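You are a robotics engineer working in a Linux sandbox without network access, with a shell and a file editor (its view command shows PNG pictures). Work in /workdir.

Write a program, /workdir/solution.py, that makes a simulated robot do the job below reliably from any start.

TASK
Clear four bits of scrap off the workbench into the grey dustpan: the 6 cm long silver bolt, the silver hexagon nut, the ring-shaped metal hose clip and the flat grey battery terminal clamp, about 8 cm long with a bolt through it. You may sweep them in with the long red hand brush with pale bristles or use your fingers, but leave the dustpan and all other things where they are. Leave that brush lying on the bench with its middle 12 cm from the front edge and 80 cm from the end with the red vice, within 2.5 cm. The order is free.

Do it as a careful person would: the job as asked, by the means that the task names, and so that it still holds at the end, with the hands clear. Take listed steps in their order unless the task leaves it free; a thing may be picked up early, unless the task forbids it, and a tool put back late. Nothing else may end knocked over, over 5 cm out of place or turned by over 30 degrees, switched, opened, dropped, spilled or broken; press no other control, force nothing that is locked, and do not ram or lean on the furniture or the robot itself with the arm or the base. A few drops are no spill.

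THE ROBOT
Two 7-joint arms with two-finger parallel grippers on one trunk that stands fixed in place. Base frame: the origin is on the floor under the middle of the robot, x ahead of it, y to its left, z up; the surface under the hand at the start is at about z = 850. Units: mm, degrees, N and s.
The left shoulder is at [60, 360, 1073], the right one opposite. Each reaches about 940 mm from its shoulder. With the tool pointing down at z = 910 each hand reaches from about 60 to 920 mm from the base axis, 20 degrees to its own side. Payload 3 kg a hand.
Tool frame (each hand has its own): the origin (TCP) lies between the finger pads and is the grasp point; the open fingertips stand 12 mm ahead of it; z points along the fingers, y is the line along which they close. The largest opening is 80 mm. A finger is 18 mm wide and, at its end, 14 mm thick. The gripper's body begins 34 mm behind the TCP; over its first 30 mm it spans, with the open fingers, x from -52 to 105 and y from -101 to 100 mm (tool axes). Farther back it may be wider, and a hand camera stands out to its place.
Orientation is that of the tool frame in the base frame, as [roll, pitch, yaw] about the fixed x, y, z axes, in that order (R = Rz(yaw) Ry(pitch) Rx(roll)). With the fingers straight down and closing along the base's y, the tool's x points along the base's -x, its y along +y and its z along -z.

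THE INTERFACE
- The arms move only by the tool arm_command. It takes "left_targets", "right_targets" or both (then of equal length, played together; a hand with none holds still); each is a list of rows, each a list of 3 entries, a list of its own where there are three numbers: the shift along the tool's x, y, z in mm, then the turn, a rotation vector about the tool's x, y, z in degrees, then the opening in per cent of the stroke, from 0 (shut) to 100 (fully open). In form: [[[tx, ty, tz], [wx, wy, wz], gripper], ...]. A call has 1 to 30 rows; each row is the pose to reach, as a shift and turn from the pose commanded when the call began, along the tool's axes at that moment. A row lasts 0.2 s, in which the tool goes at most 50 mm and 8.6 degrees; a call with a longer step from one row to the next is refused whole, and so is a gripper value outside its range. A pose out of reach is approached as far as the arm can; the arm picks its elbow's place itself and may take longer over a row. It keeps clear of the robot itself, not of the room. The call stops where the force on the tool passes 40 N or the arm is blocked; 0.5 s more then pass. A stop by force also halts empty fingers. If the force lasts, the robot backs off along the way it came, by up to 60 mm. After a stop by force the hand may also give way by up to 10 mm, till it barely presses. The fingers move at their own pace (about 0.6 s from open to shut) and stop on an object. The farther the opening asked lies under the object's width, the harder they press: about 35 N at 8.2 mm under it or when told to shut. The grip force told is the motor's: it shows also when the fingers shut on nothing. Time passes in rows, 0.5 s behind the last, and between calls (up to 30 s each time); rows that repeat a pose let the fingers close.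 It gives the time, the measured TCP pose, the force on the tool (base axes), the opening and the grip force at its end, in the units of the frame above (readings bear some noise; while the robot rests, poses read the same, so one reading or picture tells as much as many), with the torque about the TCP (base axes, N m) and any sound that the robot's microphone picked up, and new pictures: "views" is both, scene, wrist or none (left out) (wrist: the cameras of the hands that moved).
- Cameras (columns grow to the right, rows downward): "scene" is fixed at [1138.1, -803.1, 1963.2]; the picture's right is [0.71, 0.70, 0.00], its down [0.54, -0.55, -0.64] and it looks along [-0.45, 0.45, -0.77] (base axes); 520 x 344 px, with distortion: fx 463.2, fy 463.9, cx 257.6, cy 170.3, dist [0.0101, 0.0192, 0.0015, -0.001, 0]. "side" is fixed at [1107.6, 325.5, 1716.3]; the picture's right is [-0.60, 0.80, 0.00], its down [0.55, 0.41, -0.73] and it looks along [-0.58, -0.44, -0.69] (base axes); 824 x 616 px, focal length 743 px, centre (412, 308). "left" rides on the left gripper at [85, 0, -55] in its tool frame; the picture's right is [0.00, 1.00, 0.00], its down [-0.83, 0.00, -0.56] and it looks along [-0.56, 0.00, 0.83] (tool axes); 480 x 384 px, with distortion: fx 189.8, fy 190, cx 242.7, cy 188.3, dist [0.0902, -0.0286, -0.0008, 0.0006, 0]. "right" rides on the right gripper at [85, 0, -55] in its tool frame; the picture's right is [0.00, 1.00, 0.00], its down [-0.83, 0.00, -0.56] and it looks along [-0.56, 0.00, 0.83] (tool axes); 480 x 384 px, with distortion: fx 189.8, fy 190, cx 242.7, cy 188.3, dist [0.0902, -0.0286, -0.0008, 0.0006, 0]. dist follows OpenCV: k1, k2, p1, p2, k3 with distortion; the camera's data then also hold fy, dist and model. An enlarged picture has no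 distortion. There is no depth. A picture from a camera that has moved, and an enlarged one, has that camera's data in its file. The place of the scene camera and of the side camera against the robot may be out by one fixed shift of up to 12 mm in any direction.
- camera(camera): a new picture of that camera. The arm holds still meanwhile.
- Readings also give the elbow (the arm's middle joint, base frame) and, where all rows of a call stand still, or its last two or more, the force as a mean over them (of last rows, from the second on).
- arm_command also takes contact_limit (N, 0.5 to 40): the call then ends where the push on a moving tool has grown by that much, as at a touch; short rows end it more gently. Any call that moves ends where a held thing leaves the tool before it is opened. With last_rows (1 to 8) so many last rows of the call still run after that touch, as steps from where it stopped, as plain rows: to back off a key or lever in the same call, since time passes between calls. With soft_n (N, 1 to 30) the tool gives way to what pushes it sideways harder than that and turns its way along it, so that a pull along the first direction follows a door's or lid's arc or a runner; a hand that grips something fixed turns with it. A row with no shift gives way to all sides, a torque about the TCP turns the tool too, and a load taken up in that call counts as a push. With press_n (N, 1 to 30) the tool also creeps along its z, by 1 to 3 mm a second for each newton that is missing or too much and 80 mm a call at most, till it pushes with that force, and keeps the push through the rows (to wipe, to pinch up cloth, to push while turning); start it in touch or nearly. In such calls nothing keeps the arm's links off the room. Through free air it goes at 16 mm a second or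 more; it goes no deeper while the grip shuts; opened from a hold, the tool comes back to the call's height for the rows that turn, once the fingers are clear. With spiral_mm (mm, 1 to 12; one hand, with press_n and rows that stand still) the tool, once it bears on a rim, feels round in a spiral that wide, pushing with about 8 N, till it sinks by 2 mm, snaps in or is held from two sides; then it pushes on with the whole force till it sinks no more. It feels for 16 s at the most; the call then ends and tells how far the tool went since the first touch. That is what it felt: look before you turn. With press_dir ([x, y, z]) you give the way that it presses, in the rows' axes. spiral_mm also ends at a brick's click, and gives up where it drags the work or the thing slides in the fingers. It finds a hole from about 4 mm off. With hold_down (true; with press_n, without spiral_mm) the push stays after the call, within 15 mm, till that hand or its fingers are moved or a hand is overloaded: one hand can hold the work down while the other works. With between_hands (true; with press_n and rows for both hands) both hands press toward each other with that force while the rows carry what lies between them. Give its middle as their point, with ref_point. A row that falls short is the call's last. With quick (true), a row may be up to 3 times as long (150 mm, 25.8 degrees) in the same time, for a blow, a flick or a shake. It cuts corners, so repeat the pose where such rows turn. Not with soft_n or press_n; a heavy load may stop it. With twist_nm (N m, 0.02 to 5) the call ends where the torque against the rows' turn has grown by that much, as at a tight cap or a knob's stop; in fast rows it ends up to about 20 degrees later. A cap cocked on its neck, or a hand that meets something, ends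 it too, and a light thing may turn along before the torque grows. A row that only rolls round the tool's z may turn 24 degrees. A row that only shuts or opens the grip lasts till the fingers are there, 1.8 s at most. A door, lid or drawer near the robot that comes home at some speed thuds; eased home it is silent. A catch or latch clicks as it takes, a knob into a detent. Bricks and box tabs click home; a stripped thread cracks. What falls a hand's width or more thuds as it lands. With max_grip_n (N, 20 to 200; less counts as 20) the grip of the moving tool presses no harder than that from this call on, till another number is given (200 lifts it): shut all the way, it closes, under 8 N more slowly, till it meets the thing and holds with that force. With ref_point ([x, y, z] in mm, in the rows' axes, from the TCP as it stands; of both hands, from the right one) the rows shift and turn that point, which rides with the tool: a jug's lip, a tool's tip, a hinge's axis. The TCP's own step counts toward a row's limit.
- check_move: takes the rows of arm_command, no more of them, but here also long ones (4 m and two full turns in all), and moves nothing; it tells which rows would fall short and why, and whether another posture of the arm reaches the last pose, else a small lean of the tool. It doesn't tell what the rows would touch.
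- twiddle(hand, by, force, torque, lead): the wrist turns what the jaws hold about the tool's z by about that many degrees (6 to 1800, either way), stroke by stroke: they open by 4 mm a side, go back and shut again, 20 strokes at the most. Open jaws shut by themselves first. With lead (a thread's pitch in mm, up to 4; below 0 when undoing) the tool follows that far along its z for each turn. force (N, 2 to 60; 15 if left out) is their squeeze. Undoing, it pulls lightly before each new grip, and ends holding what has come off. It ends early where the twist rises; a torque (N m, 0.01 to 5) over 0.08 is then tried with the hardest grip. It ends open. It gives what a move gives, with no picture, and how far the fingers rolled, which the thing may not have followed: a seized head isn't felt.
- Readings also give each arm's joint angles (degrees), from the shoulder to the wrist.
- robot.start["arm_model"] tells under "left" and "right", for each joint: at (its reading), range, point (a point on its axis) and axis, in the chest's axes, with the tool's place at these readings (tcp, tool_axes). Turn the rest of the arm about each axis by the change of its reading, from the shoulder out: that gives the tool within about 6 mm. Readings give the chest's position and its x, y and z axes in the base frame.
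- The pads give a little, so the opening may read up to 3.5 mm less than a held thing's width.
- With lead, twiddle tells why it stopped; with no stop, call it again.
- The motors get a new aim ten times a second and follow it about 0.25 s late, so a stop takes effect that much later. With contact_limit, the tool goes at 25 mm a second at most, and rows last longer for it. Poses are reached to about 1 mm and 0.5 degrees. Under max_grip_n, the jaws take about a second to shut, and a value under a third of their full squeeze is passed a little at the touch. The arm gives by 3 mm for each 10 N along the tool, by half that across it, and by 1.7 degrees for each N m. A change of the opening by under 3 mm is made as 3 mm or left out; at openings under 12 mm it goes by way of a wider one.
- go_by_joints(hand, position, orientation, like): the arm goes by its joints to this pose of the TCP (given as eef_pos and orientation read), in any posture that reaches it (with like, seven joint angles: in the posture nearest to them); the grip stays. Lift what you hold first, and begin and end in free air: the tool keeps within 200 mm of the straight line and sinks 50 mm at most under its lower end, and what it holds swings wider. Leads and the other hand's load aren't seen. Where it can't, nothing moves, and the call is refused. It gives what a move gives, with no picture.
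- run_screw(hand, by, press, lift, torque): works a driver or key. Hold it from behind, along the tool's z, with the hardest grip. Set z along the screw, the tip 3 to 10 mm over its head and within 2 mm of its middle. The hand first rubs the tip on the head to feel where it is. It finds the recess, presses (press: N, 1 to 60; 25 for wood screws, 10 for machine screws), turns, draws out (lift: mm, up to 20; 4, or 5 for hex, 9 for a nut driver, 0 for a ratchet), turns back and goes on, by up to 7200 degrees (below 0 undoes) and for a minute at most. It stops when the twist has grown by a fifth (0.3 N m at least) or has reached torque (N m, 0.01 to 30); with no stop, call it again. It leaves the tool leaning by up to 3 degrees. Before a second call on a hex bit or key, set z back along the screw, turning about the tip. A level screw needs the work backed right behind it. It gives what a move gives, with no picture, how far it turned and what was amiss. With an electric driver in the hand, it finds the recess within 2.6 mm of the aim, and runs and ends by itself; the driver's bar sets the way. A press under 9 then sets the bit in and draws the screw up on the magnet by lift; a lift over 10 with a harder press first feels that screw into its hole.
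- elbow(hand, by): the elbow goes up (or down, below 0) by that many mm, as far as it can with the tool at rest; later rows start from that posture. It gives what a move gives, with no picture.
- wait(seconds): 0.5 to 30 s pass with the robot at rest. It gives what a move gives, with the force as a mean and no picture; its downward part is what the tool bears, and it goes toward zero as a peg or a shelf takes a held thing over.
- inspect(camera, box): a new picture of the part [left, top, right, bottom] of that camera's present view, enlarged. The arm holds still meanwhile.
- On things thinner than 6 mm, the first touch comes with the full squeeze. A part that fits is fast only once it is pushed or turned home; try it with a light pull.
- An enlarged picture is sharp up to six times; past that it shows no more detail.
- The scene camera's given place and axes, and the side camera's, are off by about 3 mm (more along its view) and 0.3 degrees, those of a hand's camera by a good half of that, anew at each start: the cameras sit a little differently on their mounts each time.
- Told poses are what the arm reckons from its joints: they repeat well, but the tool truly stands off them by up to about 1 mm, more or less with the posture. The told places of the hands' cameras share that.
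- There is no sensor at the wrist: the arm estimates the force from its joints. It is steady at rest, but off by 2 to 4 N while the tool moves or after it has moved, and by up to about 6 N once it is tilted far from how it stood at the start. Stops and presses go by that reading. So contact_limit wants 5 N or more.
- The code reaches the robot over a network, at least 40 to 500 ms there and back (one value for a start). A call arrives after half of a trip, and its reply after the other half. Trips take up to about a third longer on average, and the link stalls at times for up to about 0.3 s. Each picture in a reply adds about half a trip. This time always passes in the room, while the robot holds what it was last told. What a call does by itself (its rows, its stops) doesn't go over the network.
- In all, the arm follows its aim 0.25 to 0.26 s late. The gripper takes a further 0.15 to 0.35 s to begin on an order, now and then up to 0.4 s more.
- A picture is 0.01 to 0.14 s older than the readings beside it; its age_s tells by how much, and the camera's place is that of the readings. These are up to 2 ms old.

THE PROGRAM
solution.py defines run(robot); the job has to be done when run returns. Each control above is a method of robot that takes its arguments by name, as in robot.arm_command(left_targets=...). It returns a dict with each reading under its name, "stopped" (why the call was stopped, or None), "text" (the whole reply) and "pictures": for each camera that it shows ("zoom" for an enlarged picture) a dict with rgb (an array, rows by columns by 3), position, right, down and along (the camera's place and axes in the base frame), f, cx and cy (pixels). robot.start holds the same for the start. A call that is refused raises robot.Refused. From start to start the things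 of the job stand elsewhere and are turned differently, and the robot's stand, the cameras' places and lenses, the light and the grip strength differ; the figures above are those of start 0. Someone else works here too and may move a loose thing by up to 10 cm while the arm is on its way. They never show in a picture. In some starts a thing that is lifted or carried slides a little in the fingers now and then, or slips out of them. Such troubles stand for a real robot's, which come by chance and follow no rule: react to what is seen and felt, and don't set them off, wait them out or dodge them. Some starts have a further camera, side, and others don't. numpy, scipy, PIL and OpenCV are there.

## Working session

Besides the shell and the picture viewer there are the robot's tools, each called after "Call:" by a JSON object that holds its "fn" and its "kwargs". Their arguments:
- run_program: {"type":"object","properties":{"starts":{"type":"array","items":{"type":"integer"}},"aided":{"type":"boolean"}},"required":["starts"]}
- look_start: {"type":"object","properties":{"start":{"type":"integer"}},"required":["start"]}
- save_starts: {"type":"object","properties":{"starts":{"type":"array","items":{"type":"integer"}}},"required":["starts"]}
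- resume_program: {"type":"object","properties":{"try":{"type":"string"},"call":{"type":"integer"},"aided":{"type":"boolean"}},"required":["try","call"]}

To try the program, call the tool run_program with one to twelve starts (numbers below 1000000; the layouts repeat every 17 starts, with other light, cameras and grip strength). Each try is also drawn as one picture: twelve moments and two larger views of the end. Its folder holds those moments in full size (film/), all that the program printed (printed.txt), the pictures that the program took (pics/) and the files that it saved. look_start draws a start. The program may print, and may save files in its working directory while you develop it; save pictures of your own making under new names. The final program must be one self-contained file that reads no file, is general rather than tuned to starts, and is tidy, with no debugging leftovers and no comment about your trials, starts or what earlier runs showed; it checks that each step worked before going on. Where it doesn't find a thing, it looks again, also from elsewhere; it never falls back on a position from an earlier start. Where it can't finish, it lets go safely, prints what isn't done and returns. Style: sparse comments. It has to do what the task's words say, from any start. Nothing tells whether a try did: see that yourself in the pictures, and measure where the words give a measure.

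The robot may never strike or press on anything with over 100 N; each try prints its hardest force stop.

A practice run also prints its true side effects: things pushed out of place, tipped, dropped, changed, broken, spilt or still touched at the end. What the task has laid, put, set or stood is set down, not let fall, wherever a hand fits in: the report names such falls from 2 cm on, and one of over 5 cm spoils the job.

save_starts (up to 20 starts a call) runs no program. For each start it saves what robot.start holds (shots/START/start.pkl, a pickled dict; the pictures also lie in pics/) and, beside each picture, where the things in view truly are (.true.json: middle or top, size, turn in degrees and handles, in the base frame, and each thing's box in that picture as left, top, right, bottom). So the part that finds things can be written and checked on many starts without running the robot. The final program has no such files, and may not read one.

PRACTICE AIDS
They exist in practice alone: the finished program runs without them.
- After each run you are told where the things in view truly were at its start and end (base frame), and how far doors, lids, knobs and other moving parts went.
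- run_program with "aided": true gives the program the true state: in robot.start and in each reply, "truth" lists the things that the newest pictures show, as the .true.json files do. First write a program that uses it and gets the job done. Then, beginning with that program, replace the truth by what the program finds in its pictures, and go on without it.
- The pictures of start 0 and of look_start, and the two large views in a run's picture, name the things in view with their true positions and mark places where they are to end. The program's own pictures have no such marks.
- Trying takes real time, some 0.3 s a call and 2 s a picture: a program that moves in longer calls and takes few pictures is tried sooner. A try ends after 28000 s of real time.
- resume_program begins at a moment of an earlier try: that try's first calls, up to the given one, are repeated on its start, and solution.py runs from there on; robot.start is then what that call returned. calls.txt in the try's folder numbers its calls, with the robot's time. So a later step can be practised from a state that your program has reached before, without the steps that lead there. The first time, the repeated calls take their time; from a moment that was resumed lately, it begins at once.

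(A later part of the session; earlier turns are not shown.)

Call:
{"fn": "run_program", "kwargs": {"starts": [3409,3410,3411,3412,3413,3414,3415,3416,3417,3418,3419,3420]}}

```text
start 3409: the program ran to its end; ended at 447 s after 183 calls; force stops 0; side effects: none; picture: runs/046_start3409/film.png
truly, at the start (base frame, mm): bolt middle [615.0, 187.0, 859.0], turned -170.0 degrees; dustpan top [588.0, -336.0, 855.0], turned -79.0 degrees; nut middle [705.0, 200.0, 854.0], turned -120.0 degrees; hose clip middle [482.0, 92.0, 856.0], turned 149.0 degrees; battery terminal clamp middle [832.0, -258.0, 859.0], turned -98.0 degrees; hand brush middle [641.0, 383.0, 889.0], turned -90.0 degrees; workbench top top [980.0, -20.0, 850.0], turned -90.0 degrees; dustpan middle [581.0, -298.0, 882.0], turned -79.0 degrees; cover bolt middle [770.0, 186.0, 884.0], turned -90.0 degrees; small washer middle [774.0, 310.0, 853.0], turned -90.0 degrees; plastic tag middle [781.0, -119.0, 851.0], turned -90.0 degrees; black card end middle [815.0, 318.0, 853.0], turned to 0.0 degrees (shut 0.0, open 150.0); cover bolt middle [859.0, 275.0, 884.0], turned -90.0 degrees; purple battery pack release button middle [873.0, 366.0, 895.0], slid to -0.0 (shut 0.0, open 3.0); plastic tag middle [780.0, 115.0, 851.0], turned -90.0 degrees
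truly, at the end (base frame, mm): bolt middle [586.0, -328.0, 862.0], turned -95.0 degrees; dustpan top [588.0, -336.0, 855.0], turned -79.0 degrees; nut middle [673.0, -359.0, 858.0], turned -124.0 degrees; hose clip middle [533.0, -373.0, 860.0], turned 59.0 degrees; battery terminal clamp middle [650.0, -315.0, 860.0], turned -96.0 degrees; hand brush middle [582.0, 169.0, 889.0], turned -90.0 degrees; workbench top top [980.0, -20.0, 850.0], turned -90.0 degrees; dustpan middle [581.0, -298.0, 882.0], turned -79.0 degrees
truly, parts that move: black card end turns from 0 (shut) to 150 (open) degrees: 0 at the start, 0 to 0 on the way, 0 at the end; purple battery pack release button slides from 0 (shut) to 3 (open) mm: -0 at the start, -0 to -0 on the way, -0 at the end; vice jaw slides from 0 (shut) to 80 (open) mm: 0 at the start, 0 to 0 on the way, 0 at the end; parts scale tare button slides from 0 (shut) to 2 (open) mm: -0 at the start, -0 to -0 on the way, -0 at the end; vice screw bar turns from 0 (shut) to 200 (open) degrees: 0 at the start, 0 to 0 on the way, 0 at the end; round cream release button slides from 0 (shut) to 4 (open) mm: -0 at the start, -0 to -0 on the way, -0 at the end; terminal clamp bolt turns from 0 (shut) to 720 (open) degrees: -0 at the start, -0 to -0 on the way, 0 at the end; spare purple pack release button slides from 0 (shut) to 3 (open) mm: -0 at the start, -0 to -0 on the way, -0 at the end
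Done: the scrap is in the dustpan and the brush is at its place.

start 3410: the program ran to its end; ended at 406 s after 167 calls; force stops 0; side effects: none; picture: runs/046_start3410/film.png
truly, at the start (base frame, mm): bolt middle [465.0, -13.0, 859.0], turned -97.0 degrees; dustpan top [518.0, -411.0, 855.0], turned 96.0 degrees; nut middle [589.0, -58.0, 854.0], turned 141.0 degrees; hose clip middle [639.0, 65.0, 856.0], turned -31.0 degrees; battery terminal clamp middle [782.0, -358.0, 859.0], turned -98.0 degrees; hand brush middle [509.0, 246.0, 889.0], turned -90.0 degrees; workbench top top [930.0, -120.0, 850.0], turned -90.0 degrees; dustpan middle [522.0, -449.0, 882.0], turned 96.0 degrees; cover bolt middle [720.0, 86.0, 884.0], turned -90.0 degrees; small washer middle [724.0, 210.0, 853.0], turned -90.0 degrees; terminal clamp bolt middle [781.0, -338.0, 861.0], turned to -0.0 degrees (shut 0.0, open 720.0); black card end middle [765.0, 218.0, 853.0], turned to 0.0 degrees (shut 0.0, open 150.0); round cream release button middle [824.0, -336.0, 900.0], slid to -0.0 (shut 0.0, open 4.0); red box flap middle [777.0, -340.0, 851.0], turned -90.0 degrees; cover bolt middle [809.0, 175.0, 884.0], turned -90.0 degrees; plastic tag middle [731.0, -219.0, 851.0], turned -90.0 degrees
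truly, at the end (base frame, mm): bolt middle [593.0, -378.0, 863.0], turned -85.0 degrees; dustpan top [518.0, -411.0, 855.0], turned 96.0 degrees; nut middle [560.0, -366.0, 858.0], turned 125.0 degrees; hose clip middle [513.0, -391.0, 860.0], turned -86.0 degrees; battery terminal clamp middle [451.0, -410.0, 860.0], turned 76.0 degrees; hand brush middle [528.0, 71.0, 889.0], turned -90.0 degrees; workbench top top [930.0, -120.0, 850.0], turned -90.0 degrees; terminal clamp bolt middle [450.0, -430.0, 862.0], turned to -0.0 degrees (shut 0.0, open 720.0); dustpan middle [522.0, -449.0, 882.0], turned 96.0 degrees; vice jaw middle [420.0, 760.0, 920.0], slid to 0.0 (shut 0.0, open 80.0); vice screw bar middle [345.0, 760.0, 896.0], turned to 0.0 degrees (shut 0.0, open 200.0); spare purple pack release button middle [753.0, -602.0, 892.0], slid to -0.0 (shut 0.0, open 3.0); parts scale tare button middle [739.0, 470.0, 869.0], slid to -0.0 (shut 0.0, open 2.0)
truly, parts that move: terminal clamp bolt turns from 0 (shut) to 720 (open) degrees: -0 at the start, -0 to -0 on the way, -0 at the end; black card end turns from 0 (shut) to 150 (open) degrees: 0 at the start, 0 to 0 on the way, 0 at the end; round cream release button slides from 0 (shut) to 4 (open) mm: -0 at the start, -0 to -0 on the way, -0 at the end; purple battery pack release button slides from 0 (shut) to 3 (open) mm: -0 at the start, -0 to -0 on the way, -0 at the end; vice jaw slides from 0 (shut) to 80 (open) mm: 0 at the start, 0 to 0 on the way, 0 at the end; vice screw bar turns from 0 (shut) to 200 (open) degrees: 0 at the start, 0 to 0 on the way, 0 at the end; parts scale tare button slides from 0 (shut) to 2 (open) mm: -0 at the start, -0 to -0 on the way, -0 at the end; spare purple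 pack release button slides from 0 (shut) to 3 (open) mm: -0 at the start, -0 to -0 on the way, -0 at the end
Done: the scrap is in the dustpan and the brush is at its place.

start 3411: the program ran to its end; ended at 398 s after 163 calls; force stops 0; side effects: none; picture: runs/046_start3411/film.png
truly, at the start (base frame, mm): bolt middle [453.0, -47.0, 859.0], turned -39.0 degrees; dustpan top [494.0, -373.0, 855.0], turned -88.0 degrees; nut middle [527.0, 76.0, 854.0], turned -102.0 degrees; hose clip middle [540.0, -20.0, 856.0], turned 84.0 degrees; battery terminal clamp middle [732.0, -308.0, 859.0], turned -98.0 degrees; hand brush middle [608.0, 271.0, 889.0], turned -90.0 degrees; workbench top top [880.0, -70.0, 850.0], turned -90.0 degrees; round cream release button middle [774.0, -286.0, 900.0], slid to -0.0 (shut 0.0, open 4.0); terminal clamp bolt middle [731.0, -288.0, 861.0], turned to -0.0 degrees (shut 0.0, open 720.0); dustpan middle [493.0, -335.0, 882.0], turned -88.0 degrees; red box flap middle [727.0, -290.0, 851.0], turned -90.0 degrees; cover bolt middle [670.0, 136.0, 884.0], turned -90.0 degrees; plastic tag middle [681.0, -169.0, 851.0], turned -90.0 degrees; cover bolt middle [759.0, 225.0, 884.0], turned -90.0 degrees; dusty battery pack middle [825.0, -277.0, 884.0], turned -85.0 degrees; pressure plate middle [786.0, -111.0, 894.0], turned -90.0 degrees
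truly, at the end (base frame, mm): bolt middle [558.0, -396.0, 863.0], turned -104.0 degrees; dustpan top [494.0, -373.0, 855.0], turned -88.0 degrees; nut middle [556.0, -343.0, 857.0], turned -43.0 degrees; hose clip middle [498.0, -400.0, 860.0], turned 59.0 degrees; battery terminal clamp middle [431.0, -385.0, 860.0], turned -75.0 degrees; hand brush middle [481.0, 117.0, 889.0], turned -89.0 degrees; workbench top top [880.0, -70.0, 850.0], turned -90.0 degrees; terminal clamp bolt middle [422.0, -367.0, 862.0], turned to -0.0 degrees (shut 0.0, open 720.0); dustpan middle [493.0, -335.0, 882.0], turned -88.0 degrees; spare purple pack release button middle [703.0, -552.0, 892.0], slid to -0.0 (shut 0.0, open 3.0); parts scale tare button middle [689.0, 520.0, 869.0], slid to -0.0 (shut 0.0, open 2.0); vice jaw middle [370.0, 810.0, 920.0], slid to 0.0 (shut 0.0, open 80.0); sponge middle [710.0, -660.0, 866.0]; spare purple pack middle [750.0, -545.0, 875.0], turned -82.0 degrees
truly, parts that move: round cream release button slides from 0 (shut) to 4 (open) mm: -0 at the start, -0 to -0 on the way, -0 at the end; terminal clamp bolt turns from 0 (shut) to 720 (open) degrees: -0 at the start, -0 to -0 on the way, -0 at the end; purple battery pack release button slides from 0 (shut) to 3 (open) mm: -0 at the start, -0 to -0 on the way, -0 at the end; black card end turns from 0 (shut) to 150 (open) degrees: 0 at the start, 0 to 0 on the way, 0 at the end; parts scale tare button slides from 0 (shut) to 2 (open) mm: -0 at the start, -0 to -0 on the way, -0 at the end; vice jaw slides from 0 (shut) to 80 (open) mm: 0 at the start, 0 to 0 on the way, 0 at the end; spare purple pack release button slides from 0 (shut) to 3 (open) mm: -0 at the start, -0 to -0 on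 the way, -0 at the end; vice screw bar turns from 0 (shut) to 200 (open) degrees: 0 at the start, 0 to 0 on the way, 0 at the end
Done: the scrap is in the dustpan and the brush is at its place.

start 3412: the program ran to its end; ended at 464 s after 173 calls; force stops 0; side effects: none; picture: runs/046_start3412/film.png
truly, at the start (base frame, mm): bolt middle [494.0, -65.0, 859.0], turned -144.0 degrees; dustpan top [563.0, -394.0, 855.0], turned 102.0 degrees; nut middle [507.0, 18.0, 854.0], turned -143.0 degrees; hose clip middle [573.0, 46.0, 856.0], turned 27.0 degrees; battery terminal clamp middle [832.0, -358.0, 859.0], turned -98.0 degrees; hand brush middle [679.0, 286.0, 889.0], turned -90.0 degrees; workbench top top [980.0, -120.0, 850.0], turned -90.0 degrees; dustpan middle [571.0, -431.0, 882.0], turned 102.0 degrees; plastic tag middle [781.0, -219.0, 851.0], turned -90.0 degrees; cover bolt middle [770.0, 86.0, 884.0], turned -90.0 degrees; small washer middle [774.0, 210.0, 853.0], turned -90.0 degrees; terminal clamp bolt middle [831.0, -338.0, 861.0], turned to -0.0 degrees (shut 0.0, open 720.0); red box flap middle [827.0, -340.0, 851.0], turned -90.0 degrees; round cream release button middle [874.0, -336.0, 900.0], slid to -0.0 (shut 0.0, open 4.0)
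truly, at the end (base frame, mm): bolt middle [636.0, -352.0, 863.0], turned -79.0 degrees; dustpan top [563.0, -394.0, 855.0], turned 102.0 degrees; nut middle [477.0, -369.0, 858.0], turned -168.0 degrees; hose clip middle [576.0, -368.0, 860.0], turned 28.0 degrees; battery terminal clamp middle [501.0, -416.0, 860.0], turned 84.0 degrees; hand brush middle [580.0, 69.0, 889.0], turned -90.0 degrees; workbench top top [980.0, -120.0, 850.0], turned -90.0 degrees; terminal clamp bolt middle [503.0, -437.0, 861.0], turned to -0.0 degrees (shut 0.0, open 720.0); vice jaw middle [470.0, 760.0, 920.0], slid to 0.0 (shut 0.0, open 80.0); dustpan middle [571.0, -431.0, 882.0], turned 102.0 degrees; vice screw bar middle [395.0, 760.0, 896.0], turned to 0.0 degrees (shut 0.0, open 200.0)
truly, parts that move: terminal clamp bolt turns from 0 (shut) to 720 (open) degrees: -0 at the start, -0 to -0 on the way, -0 at the end; round cream release button slides from 0 (shut) to 4 (open) mm: -0 at the start, -0 to -0 on the way, -0 at the end; vice jaw slides from 0 (shut) to 80 (open) mm: 0 at the start, 0 to 0 on the way, 0 at the end; vice screw bar turns from 0 (shut) to 200 (open) degrees: 0 at the start, 0 to 0 on the way, 0 at the end; parts scale tare button slides from 0 (shut) to 2 (open) mm: -0 at the start, -0 to -0 on the way, -0 at the end; purple battery pack release button slides from 0 (shut) to 3 (open) mm: -0 at the start, -0 to -0 on the way, -0 at the end; black card end turns from 0 (shut) to 150 (open) degrees: 0 at the start, 0 to 0 on the way, 0 at the end; spare purple pack release button slides from 0 (shut) to 3 (open) mm: -0 at the start, -0 to -0 on the way, -0 at the end
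Done: the scrap is in the dustpan and the brush is at its place.

start 3413: the program ran to its end; ended at 455 s after 168 calls; force stops 0; side effects: none; picture: runs/046_start3413/film.png
truly, at the start (base frame, mm): bolt middle [510.0, -63.0, 859.0], turned 73.0 degrees; dustpan top [531.0, -323.0, 855.0], turned 84.0 degrees; nut middle [684.0, 30.0, 854.0], turned -11.0 degrees; hose clip middle [609.0, -72.0, 856.0], turned 82.0 degrees; battery terminal clamp middle [782.0, -208.0, 859.0], turned -98.0 degrees; hand brush middle [652.0, 375.0, 889.0], turned -90.0 degrees; workbench top top [930.0, 30.0, 850.0], turned -90.0 degrees; cover bolt middle [720.0, 236.0, 884.0], turned -90.0 degrees; cover bolt middle [753.0, 116.0, 884.0], turned -90.0 degrees; dustpan middle [527.0, -361.0, 882.0], turned 84.0 degrees; plastic tag middle [730.0, 165.0, 851.0], turned -90.0 degrees; round cream release button middle [824.0, -186.0, 900.0], slid to -0.0 (shut 0.0, open 4.0); terminal clamp bolt middle [781.0, -188.0, 861.0], turned to -0.0 degrees (shut 0.0, open 720.0); cover bolt middle [809.0, 325.0, 884.0], turned -90.0 degrees; red box flap middle [777.0, -190.0, 851.0], turned -90.0 degrees; small washer middle [724.0, 360.0, 853.0], turned -90.0 degrees
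truly, at the end (base frame, mm): bolt middle [597.0, -307.0, 863.0], turned 98.0 degrees; dustpan top [531.0, -323.0, 855.0], turned 84.0 degrees; nut middle [455.0, -275.0, 858.0], turned -7.0 degrees; hose clip middle [535.0, -296.0, 860.0], turned 145.0 degrees; battery terminal clamp middle [464.0, -327.0, 860.0], turned 65.0 degrees; hand brush middle [528.0, 217.0, 889.0], turned -90.0 degrees; workbench top top [930.0, 30.0, 850.0], turned -90.0 degrees; terminal clamp bolt middle [459.0, -347.0, 861.0], turned to -0.0 degrees (shut 0.0, open 720.0); dustpan middle [527.0, -361.0, 882.0], turned 84.0 degrees; spare purple pack release button middle [753.0, -452.0, 892.0], slid to -0.0 (shut 0.0, open 3.0)
truly, parts that move: round cream release button slides from 0 (shut) to 4 (open) mm: -0 at the start, -0 to -0 on the way, -0 at the end; terminal clamp bolt turns from 0 (shut) to 720 (open) degrees: -0 at the start, -0 to -0 on the way, -0 at the end; black card end turns from 0 (shut) to 150 (open) degrees: 0 at the start, 0 to 0 on the way, 0 at the end; purple battery pack release button slides from 0 (shut) to 3 (open) mm: -0 at the start, -0 to -0 on the way, -0 at the end; parts scale tare button slides from 0 (shut) to 2 (open) mm: -0 at the start, -0 to -0 on the way, -0 at the end; vice jaw slides from 0 (shut) to 80 (open) mm: 0 at the start, 0 to 0 on the way, 0 at the end; spare purple pack release button slides from 0 (shut) to 3 (open) mm: -0 at the start, -0 to -0 on the way, -0 at the end; black card end turns from 0 (shut) to 150 (open) degrees: 0 at the start, 0 to 0 on the way, 0 at the end
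Done: the scrap is in the dustpan and the brush is at its place.

start 3414: the program ran to its end; ended at 368 s after 154 calls; force stops 0; side effects: none; picture: runs/046_start3414/film.png
truly, at the start (base frame, mm): bolt middle [512.0, 4.0, 859.0], turned -157.0 degrees; dustpan top [543.0, -479.0, 855.0], turned -79.0 degrees; nut middle [500.0, 107.0, 854.0], turned 88.0 degrees; hose clip middle [607.0, 63.0, 856.0], turned 40.0 degrees; battery terminal clamp middle [782.0, -308.0, 859.0], turned -98.0 degrees; hand brush middle [614.0, 300.0, 889.0], turned -90.0 degrees; dustpan middle [536.0, -442.0, 882.0], turned -79.0 degrees; cover bolt middle [720.0, 136.0, 884.0], turned -90.0 degrees; small washer middle [724.0, 260.0, 853.0], turned -90.0 degrees; cover bolt middle [809.0, 225.0, 884.0], turned -90.0 degrees; purple battery pack release button middle [823.0, 316.0, 895.0], slid to -0.0 (shut 0.0, open 3.0); black card end middle [765.0, 268.0, 853.0], turned to 0.0 degrees (shut 0.0, open 150.0); round cream release button middle [824.0, -286.0, 900.0], slid to -0.0 (shut 0.0, open 4.0); terminal clamp bolt middle [781.0, -288.0, 861.0], turned to -0.0 degrees (shut 0.0, open 720.0); red box flap middle [777.0, -290.0, 851.0], turned -90.0 degrees; spare purple pack release button middle [753.0, -552.0, 892.0], slid to -0.0 (shut 0.0, open 3.0)
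truly, at the end (base frame, mm): bolt middle [473.0, -523.0, 863.0], turned 99.0 degrees; dustpan top [543.0, -479.0, 855.0], turned -79.0 degrees; nut middle [509.0, -529.0, 858.0], turned 86.0 degrees; hose clip middle [538.0, -499.0, 860.0], turned 44.0 degrees; battery terminal clamp middle [609.0, -459.0, 860.0], turned -97.0 degrees; hand brush middle [529.0, 116.0, 889.0], turned -90.0 degrees; dustpan middle [536.0, -442.0, 882.0], turned -79.0 degrees; terminal clamp bolt middle [607.0, -438.0, 861.0], turned to -0.0 degrees (shut 0.0, open 720.0); vice jaw middle [420.0, 810.0, 920.0], slid to 0.0 (shut 0.0, open 80.0); spare purple pack release button middle [753.0, -552.0, 892.0], slid to -0.0 (shut 0.0, open 3.0); parts scale tare button middle [739.0, 520.0, 869.0], slid to -0.0 (shut 0.0, open 2.0); vice screw bar middle [345.0, 810.0, 896.0], turned to 0.0 degrees (shut 0.0, open 200.0)
truly, parts that move: purple battery pack release button slides from 0 (shut) to 3 (open) mm: -0 at the start, -0 to -0 on the way, -0 at the end; black card end turns from 0 (shut) to 150 (open) degrees: 0 at the start, 0 to 0 on the way, 0 at the end; round cream release button slides from 0 (shut) to 4 (open) mm: -0 at the start, -0 to -0 on the way, -0 at the end; terminal clamp bolt turns from 0 (shut) to 720 (open) degrees: -0 at the start, -0 to -0 on the way, -0 at the end; spare purple pack release button slides from 0 (shut) to 3 (open) mm: -0 at the start, -0 to -0 on the way, -0 at the end; vice jaw slides from 0 (shut) to 80 (open) mm: 0 at the start, 0 to 0 on the way, 0 at the end; parts scale tare button slides from 0 (shut) to 2 (open) mm: -0 at the start, -0 to -0 on the way, -0 at the end; vice screw bar turns from 0 (shut) to 200 (open) degrees: 0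 at the start, 0 to 0 on the way, 0 at the end
Done: the scrap is in the dustpan and the brush is at its place.

start 3415: the program ran to its end; ended at 427 s after 175 calls; force stops 0; side effects: none; picture: runs/046_start3415/film.png
truly, at the start (base frame, mm): bolt middle [455.0, -34.0, 859.0], turned 133.0 degrees; dustpan top [522.0, -390.0, 855.0], turned -95.0 degrees; nut middle [621.0, -144.0, 854.0], turned -57.0 degrees; hose clip middle [495.0, 178.0, 856.0], turned -53.0 degrees; battery terminal clamp middle [782.0, -358.0, 859.0], turned -98.0 degrees; hand brush middle [672.0, 288.0, 889.0], turned -90.0 degrees; dustpan middle [525.0, -352.0, 882.0], turned -95.0 degrees; cover bolt middle [720.0, 86.0, 884.0], turned -90.0 degrees; small washer middle [724.0, 210.0, 853.0], turned -90.0 degrees; plastic tag middle [731.0, -219.0, 851.0], turned -90.0 degrees; cover bolt middle [809.0, 175.0, 884.0], turned -90.0 degrees; black card end middle [765.0, 218.0, 853.0], turned to 0.0 degrees (shut 0.0, open 150.0); purple battery pack release button middle [823.0, 266.0, 895.0], slid to -0.0 (shut 0.0, open 3.0); terminal clamp bolt middle [781.0, -338.0, 861.0], turned to -0.0 degrees (shut 0.0, open 720.0); round cream release button middle [824.0, -336.0, 900.0], slid to -0.0 (shut 0.0, open 4.0); red box flap middle [777.0, -340.0, 851.0], turned -90.0 degrees
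truly, at the end (base frame, mm): bolt middle [599.0, -424.0, 863.0], turned 83.0 degrees; dustpan top [522.0, -390.0, 855.0], turned -95.0 degrees; nut middle [437.0, -425.0, 858.0], turned -50.0 degrees; hose clip middle [533.0, -421.0, 860.0], turned -51.0 degrees; battery terminal clamp middle [459.0, -392.0, 860.0], turned -84.0 degrees; hand brush middle [529.0, 68.0, 889.0], turned -90.0 degrees; terminal clamp bolt middle [453.0, -373.0, 862.0], turned to -0.0 degrees (shut 0.0, open 720.0); dustpan middle [525.0, -352.0, 882.0], turned -95.0 degrees; vice jaw middle [420.0, 760.0, 920.0], slid to 0.0 (shut 0.0, open 80.0); vice screw bar middle [345.0, 760.0, 896.0], turned to 0.0 degrees (shut 0.0, open 200.0); spare purple pack release button middle [753.0, -602.0, 892.0], slid to -0.0 (shut 0.0, open 3.0); parts scale tare button middle [739.0, 470.0, 869.0], slid to -0.0 (shut 0.0, open 2.0)
truly, parts that move: black card end turns from 0 (shut) to 150 (open) degrees: 0 at the start, 0 to 0 on the way, 0 at the end; purple battery pack release button slides from 0 (shut) to 3 (open) mm: -0 at the start, -0 to -0 on the way, -0 at the end; terminal clamp bolt turns from 0 (shut) to 720 (open) degrees: -0 at the start, -0 to -0 on the way, -0 at the end; round cream release button slides from 0 (shut) to 4 (open) mm: -0 at the start, -0 to -0 on the way, -0 at the end; spare purple pack release button slides from 0 (shut) to 3 (open) mm: -0 at the start, -0 to -0 on the way, -0 at the end; vice jaw slides from 0 (shut) to 80 (open) mm: 0 at the start, 0 to 0 on the way, 0 at the end; vice screw bar turns from 0 (shut) to 200 (open) degrees: 0 at the start, 0 to 0 on the way, 0 at the end; parts scale tare button slides from 0 (shut) to 2 (open) mm: -0 at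 the start, -0 to -0 on the way, -0 at the end
Done: the scrap is in the dustpan and the brush is at its place.

start 3416: the program ran to its end; ended at 371 s after 151 calls; force stops 0; side effects: none; picture: runs/046_start3416/film.png
truly, at the start (base frame, mm): bolt middle [586.0, -10.0, 859.0], turned -125.0 degrees; dustpan top [560.0, -300.0, 855.0], turned -90.0 degrees; nut middle [546.0, 47.0, 854.0], turned -134.0 degrees; hose clip middle [462.0, 165.0, 856.0], turned -155.0 degrees; battery terminal clamp middle [782.0, -308.0, 859.0], turned -98.0 degrees; hand brush middle [526.0, 319.0, 889.0], turned -90.0 degrees; workbench top top [930.0, -70.0, 850.0], turned -90.0 degrees; dustpan middle [560.0, -262.0, 882.0], turned -90.0 degrees; cover bolt middle [720.0, 136.0, 884.0], turned -90.0 degrees; small washer middle [724.0, 260.0, 853.0], turned -90.0 degrees; cover bolt middle [809.0, 225.0, 884.0], turned -90.0 degrees; black card end middle [765.0, 268.0, 853.0], turned to 0.0 degrees (shut 0.0, open 150.0); plastic tag middle [730.0, 65.0, 851.0], turned -90.0 degrees; round cream release button middle [824.0, -286.0, 900.0], slid to -0.0 (shut 0.0, open 4.0); cover bolt middle [753.0, 16.0, 884.0], turned -90.0 degrees; terminal clamp bolt middle [781.0, -288.0, 861.0], turned to -0.0 degrees (shut 0.0, open 720.0)
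truly, at the end (base frame, mm): bolt middle [640.0, -327.0, 863.0], turned 89.0 degrees; dustpan top [560.0, -300.0, 855.0], turned -90.0 degrees; nut middle [608.0, -325.0, 858.0], turned -119.0 degrees; hose clip middle [560.0, -324.0, 860.0], turned 165.0 degrees; battery terminal clamp middle [495.0, -311.0, 860.0], turned -76.0 degrees; hand brush middle [530.0, 119.0, 889.0], turned -90.0 degrees; workbench top top [930.0, -70.0, 850.0], turned -90.0 degrees; vice jaw middle [420.0, 810.0, 920.0], slid to 0.0 (shut 0.0, open 80.0); terminal clamp bolt middle [487.0, -293.0, 862.0], turned to -0.0 degrees (shut 0.0, open 720.0); dustpan middle [560.0, -262.0, 882.0], turned -90.0 degrees; spare purple pack release button middle [753.0, -552.0, 892.0], slid to -0.0 (shut 0.0, open 3.0); parts scale tare button middle [739.0, 520.0, 869.0], slid to -0.0 (shut 0.0, open 2.0); vice screw bar middle [345.0, 810.0, 896.0], turned to 0.0 degrees (shut 0.0, open 200.0)
truly, parts that move: black card end turns from 0 (shut) to 150 (open) degrees: 0 at the start, 0 to 0 on the way, 0 at the end; round cream release button slides from 0 (shut) to 4 (open) mm: -0 at the start, -0 to -0 on the way, -0 at the end; terminal clamp bolt turns from 0 (shut) to 720 (open) degrees: -0 at the start, -0 to -0 on the way, -0 at the end; purple battery pack release button slides from 0 (shut) to 3 (open) mm: -0 at the start, -0 to -0 on the way, -0 at the end; spare purple pack release button slides from 0 (shut) to 3 (open) mm: -0 at the start, -0 to -0 on the way, -0 at the end; vice jaw slides from 0 (shut) to 80 (open) mm: 0 at the start, 0 to 0 on the way, 0 at the end; parts scale tare button slides from 0 (shut) to 2 (open) mm: -0 at the start, -0 to -0 on the way, -0 at the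 end; vice screw bar turns from 0 (shut) to 200 (open) degrees: 0 at the start, 0 to 0 on the way, 0 at the end
Done: the scrap is in the dustpan and the brush is at its place.

start 3417: the program ran to its end; ended at 468 s after 189 calls; force stops 0; side effects: none; picture: runs/046_start3417/film.png
truly, at the start (base frame, mm): bolt middle [562.0, -74.0, 859.0], turned 37.0 degrees; dustpan top [628.0, -447.0, 855.0], turned 89.0 degrees; nut middle [625.0, -57.0, 854.0], turned 137.0 degrees; hose clip middle [681.0, -177.0, 856.0], turned -139.0 degrees; battery terminal clamp middle [832.0, -358.0, 859.0], turned -98.0 degrees; hand brush middle [514.0, 218.0, 889.0], turned -90.0 degrees; workbench top top [980.0, -120.0, 850.0], turned -90.0 degrees; cover bolt middle [770.0, 86.0, 884.0], turned -90.0 degrees; dustpan middle [627.0, -485.0, 882.0], turned 89.0 degrees; cover bolt middle [803.0, -34.0, 884.0], turned -90.0 degrees; small washer middle [774.0, 210.0, 853.0], turned -90.0 degrees; plastic tag middle [780.0, 15.0, 851.0], turned -90.0 degrees; cover bolt middle [859.0, 175.0, 884.0], turned -90.0 degrees; black card end middle [815.0, 218.0, 853.0], turned to 0.0 degrees (shut 0.0, open 150.0); purple battery pack release button middle [873.0, 266.0, 895.0], slid to -0.0 (shut 0.0, open 3.0); flywheel middle [891.0, 54.0, 875.0], turned -90.0 degrees
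truly, at the end (base frame, mm): bolt middle [691.0, -423.0, 860.0], turned 87.0 degrees; dustpan top [628.0, -447.0, 855.0], turned 89.0 degrees; nut middle [547.0, -402.0, 858.0], turned 119.0 degrees; hose clip middle [626.0, -417.0, 860.0], turned -165.0 degrees; battery terminal clamp middle [560.0, -453.0, 860.0], turned 71.0 degrees; hand brush middle [579.0, 69.0, 889.0], turned -90.0 degrees; workbench top top [980.0, -120.0, 850.0], turned -90.0 degrees; terminal clamp bolt middle [557.0, -473.0, 861.0], turned to -0.0 degrees (shut 0.0, open 720.0); vice jaw middle [470.0, 760.0, 920.0], slid to 0.0 (shut 0.0, open 80.0); dustpan middle [627.0, -485.0, 882.0], turned 89.0 degrees; vice screw bar middle [395.0, 760.0, 896.0], turned to 0.0 degrees (shut 0.0, open 200.0)
truly, parts that move: black card end turns from 0 (shut) to 150 (open) degrees: 0 at the start, 0 to 0 on the way, 0 at the end; purple battery pack release button slides from 0 (shut) to 3 (open) mm: -0 at the start, -0 to -0 on the way, -0 at the end; vice jaw slides from 0 (shut) to 80 (open) mm: 0 at the start, 0 to 0 on the way, 0 at the end; vice screw bar turns from 0 (shut) to 200 (open) degrees: 0 at the start, 0 to 0 on the way, 0 at the end; parts scale tare button slides from 0 (shut) to 2 (open) mm: -0 at the start, -0 to -0 on the way, -0 at the end; round cream release button slides from 0 (shut) to 4 (open) mm: -0 at the start, -0 to -0 on the way, -0 at the end; terminal clamp bolt turns from 0 (shut) to 720 (open) degrees: -0 at the start, -0 to -0 on the way, -0 at the end; spare purple pack release button slides from 0 (shut) to 3 (open) mm: -0 at the start, -0 to -0 on the way, -0 at the end
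Done: the scrap is in the dustpan and the brush is at its place.

start 3418: the program ran to its end; ended at 409 s after 173 calls; force stops 0; side effects: none; picture: runs/046_start3418/film.png
truly, at the start (base frame, mm): bolt middle [457.0, 79.0, 859.0], turned -8.0 degrees; dustpan top [541.0, -421.0, 855.0], turned 98.0 degrees; nut middle [477.0, -68.0, 854.0], turned -171.0 degrees; hose clip middle [656.0, 135.0, 856.0], turned -149.0 degrees; battery terminal clamp middle [782.0, -358.0, 859.0], turned -98.0 degrees; hand brush middle [527.0, 242.0, 889.0], turned -90.0 degrees; workbench top top [930.0, -120.0, 850.0], turned -90.0 degrees; cover bolt middle [720.0, 86.0, 884.0], turned -90.0 degrees; small washer middle [724.0, 210.0, 853.0], turned -90.0 degrees; plastic tag middle [730.0, 15.0, 851.0], turned -90.0 degrees; cover bolt middle [809.0, 175.0, 884.0], turned -90.0 degrees; cover bolt middle [753.0, -34.0, 884.0], turned -90.0 degrees; black card end middle [765.0, 218.0, 853.0], turned to 0.0 degrees (shut 0.0, open 150.0); purple battery pack release button middle [823.0, 266.0, 895.0], slid to -0.0 (shut 0.0, open 3.0); flywheel middle [841.0, 54.0, 875.0], turned -90.0 degrees; flattened wiper sleeve middle [831.0, 216.0, 853.0], turned -90.0 degrees
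truly, at the end (base frame, mm): bolt middle [615.0, -380.0, 863.0], turned -83.0 degrees; dustpan top [541.0, -421.0, 855.0], turned 98.0 degrees; nut middle [584.0, -388.0, 858.0], turned -173.0 degrees; hose clip middle [534.0, -390.0, 860.0], turned -155.0 degrees; battery terminal clamp middle [479.0, -438.0, 860.0], turned 81.0 degrees; hand brush middle [533.0, 71.0, 889.0], turned -91.0 degrees; workbench top top [930.0, -120.0, 850.0], turned -90.0 degrees; terminal clamp bolt middle [480.0, -458.0, 861.0], turned to -0.0 degrees (shut 0.0, open 720.0); dustpan middle [546.0, -458.0, 882.0], turned 98.0 degrees; vice jaw middle [420.0, 760.0, 920.0], slid to 0.0 (shut 0.0, open 80.0); vice screw bar middle [345.0, 760.0, 896.0], turned to 0.0 degrees (shut 0.0, open 200.0); spare purple pack release button middle [753.0, -602.0, 892.0], slid to -0.0 (shut 0.0, open 3.0); parts scale tare button middle [739.0, 470.0, 869.0], slid to -0.0 (shut 0.0, open 2.0)
truly, parts that move: black card end turns from 0 (shut) to 150 (open) degrees: 0 at the start, 0 to 0 on the way, 0 at the end; purple battery pack release button slides from 0 (shut) to 3 (open) mm: -0 at the start, -0 to -0 on the way, -0 at the end; vice jaw slides from 0 (shut) to 80 (open) mm: 0 at the start, 0 to 0 on the way, 0 at the end; vice screw bar turns from 0 (shut) to 200 (open) degrees: 0 at the start, 0 to 0 on the way, 0 at the end; parts scale tare button slides from 0 (shut) to 2 (open) mm: -0 at the start, -0 to -0 on the way, -0 at the end; spare purple pack release button slides from 0 (shut) to 3 (open) mm: -0 at the start, -0 to -0 on the way, -0 at the end; round cream release button slides from 0 (shut) to 4 (open) mm: -0 at the start, -0 to -0 on the way, -0 at the end; terminal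 clamp bolt turns from 0 (shut) to 720 (open) degrees: -0 at the start, -0 to -0 on the way, -0 at the end
Done: the scrap is in the dustpan and the brush is at its place.

start 3419: the program ran to its end; ended at 412 s after 152 calls; force stops 0; side effects: none; picture: runs/046_start3419/film.png
truly, at the start (base frame, mm): bolt middle [557.0, -57.0, 859.0], turned -166.0 degrees; dustpan top [540.0, -250.0, 855.0], turned 90.0 degrees; nut middle [619.0, -58.0, 854.0], turned 46.0 degrees; hose clip middle [510.0, 103.0, 856.0], turned 82.0 degrees; battery terminal clamp middle [782.0, -308.0, 859.0], turned -98.0 degrees; hand brush middle [593.0, 300.0, 889.0], turned -90.0 degrees; workbench top top [930.0, -70.0, 850.0], turned -90.0 degrees; cover bolt middle [720.0, 136.0, 884.0], turned -90.0 degrees; small washer middle [724.0, 260.0, 853.0], turned -90.0 degrees; dustpan middle [540.0, -288.0, 882.0], turned 90.0 degrees; plastic tag middle [730.0, 65.0, 851.0], turned -90.0 degrees; cover bolt middle [753.0, 16.0, 884.0], turned -90.0 degrees; black card end middle [765.0, 268.0, 853.0], turned to 0.0 degrees (shut 0.0, open 150.0); cover bolt middle [809.0, 225.0, 884.0], turned -90.0 degrees; purple battery pack release button middle [823.0, 316.0, 895.0], slid to -0.0 (shut 0.0, open 3.0); flywheel middle [841.0, 104.0, 875.0], turned -90.0 degrees
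truly, at the end (base frame, mm): bolt middle [620.0, -225.0, 863.0], turned -91.0 degrees; dustpan top [541.0, -250.0, 855.0], turned 90.0 degrees; nut middle [606.0, -280.0, 857.0], turned -15.0 degrees; hose clip middle [558.0, -234.0, 860.0], turned 14.0 degrees; battery terminal clamp middle [476.0, -245.0, 860.0], turned 73.0 degrees; hand brush middle [529.0, 120.0, 889.0], turned -90.0 degrees; vice jaw middle [420.0, 810.0, 920.0], slid to 0.0 (shut 0.0, open 80.0); spare purple pack release button middle [753.0, -552.0, 892.0], slid to -0.0 (shut 0.0, open 3.0); terminal clamp bolt middle [474.0, -265.0, 862.0], turned to -0.0 degrees (shut 0.0, open 720.0); parts scale tare button middle [739.0, 520.0, 869.0], slid to -0.0 (shut 0.0, open 2.0); vice screw bar middle [345.0, 810.0, 896.0], turned to 0.0 degrees (shut 0.0, open 200.0)
truly, parts that move: black card end turns from 0 (shut) to 150 (open) degrees: 0 at the start, 0 to 0 on the way, 0 at the end; purple battery pack release button slides from 0 (shut) to 3 (open) mm: -0 at the start, -0 to -0 on the way, -0 at the end; spare purple pack release button slides from 0 (shut) to 3 (open) mm: -0 at the start, -0 to -0 on the way, -0 at the end; vice jaw slides from 0 (shut) to 80 (open) mm: 0 at the start, 0 to 0 on the way, 0 at the end; parts scale tare button slides from 0 (shut) to 2 (open) mm: -0 at the start, -0 to -0 on the way, -0 at the end; vice screw bar turns from 0 (shut) to 200 (open) degrees: 0 at the start, 0 to 0 on the way, 0 at the end; round cream release button slides from 0 (shut) to 4 (open) mm: -0 at the start, -0 to -0 on the way, -0 at the end; terminal clamp bolt turns from 0 (shut) to 720 (open) degrees: -0 at the start, -0 to -0 on the way, -0 at the end
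Done: the scrap is in the dustpan and the brush is at its place.

start 3420: the program ran to its end; ended at 397 s after 146 calls; force stops 0; side effects: none; picture: runs/046_start3420/film.png
truly, at the start (base frame, mm): bolt middle [621.0, -10.0, 859.0], turned -81.0 degrees; dustpan top [510.0, -300.0, 855.0], turned -90.0 degrees; nut middle [372.0, -27.0, 854.0], turned 64.0 degrees; hose clip middle [423.0, 148.0, 856.0], turned 33.0 degrees; battery terminal clamp middle [732.0, -308.0, 859.0], turned -98.0 degrees; hand brush middle [505.0, 312.0, 889.0], turned -90.0 degrees; workbench top top [880.0, -70.0, 850.0], turned -90.0 degrees; dustpan middle [510.0, -262.0, 882.0], turned -90.0 degrees; cover bolt middle [670.0, 136.0, 884.0], turned -90.0 degrees; small washer middle [674.0, 260.0, 853.0], turned -90.0 degrees; plastic tag middle [681.0, -169.0, 851.0], turned -90.0 degrees; cover bolt middle [759.0, 225.0, 884.0], turned -90.0 degrees; black card end middle [715.0, 268.0, 853.0], turned to 0.0 degrees (shut 0.0, open 150.0); round cream release button middle [774.0, -286.0, 900.0], slid to -0.0 (shut 0.0, open 4.0); purple battery pack release button middle [773.0, 316.0, 895.0], slid to -0.0 (shut 0.0, open 3.0); terminal clamp bolt middle [731.0, -288.0, 861.0], turned to -0.0 degrees (shut 0.0, open 720.0)
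truly, at the end (base frame, mm): bolt middle [589.0, -327.0, 863.0], turned -91.0 degrees; dustpan top [510.0, -300.0, 855.0], turned -90.0 degrees; nut middle [558.0, -342.0, 858.0], turned 61.0 degrees; hose clip middle [512.0, -332.0, 860.0], turned 16.0 degrees; battery terminal clamp middle [446.0, -311.0, 860.0], turned -76.0 degrees; hand brush middle [480.0, 119.0, 889.0], turned -91.0 degrees; spare purple pack release button middle [703.0, -552.0, 892.0], slid to -0.0 (shut 0.0, open 3.0); parts scale tare button middle [689.0, 520.0, 869.0], slid to -0.0 (shut 0.0, open 2.0); terminal clamp bolt middle [438.0, -292.0, 862.0], turned to -0.0 degrees (shut 0.0, open 720.0); dustpan middle [510.0, -262.0, 882.0], turned -90.0 degrees; vice jaw middle [370.0, 810.0, 920.0], slid to 0.0 (shut 0.0, open 80.0); sponge middle [710.0, -660.0, 866.0]; spare purple pack middle [750.0, -545.0, 875.0], turned -82.0 degrees
truly, parts that move: black card end turns from 0 (shut) to 150 (open) degrees: 0 at the start, 0 to 0 on the way, 0 at the end; round cream release button slides from 0 (shut) to 4 (open) mm: -0 at the start, -0 to -0 on the way, -0 at the end; purple battery pack release button slides from 0 (shut) to 3 (open) mm: -0 at the start, -0 to -0 on the way, -0 at the end; terminal clamp bolt turns from 0 (shut) to 720 (open) degrees: -0 at the start, -0 to -0 on the way, -0 at the end; spare purple pack release button slides from 0 (shut) to 3 (open) mm: -0 at the start, -0 to -0 on the way, -0 at the end; parts scale tare button slides from 0 (shut) to 2 (open) mm: -0 at the start, -0 to -0 on the way, -0 at the end; vice jaw slides from 0 (shut) to 80 (open) mm: 0 at the start, 0 to 0 on the way, 0 at the end
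Done: the scrap is in the dustpan and the brush is at its place.
```

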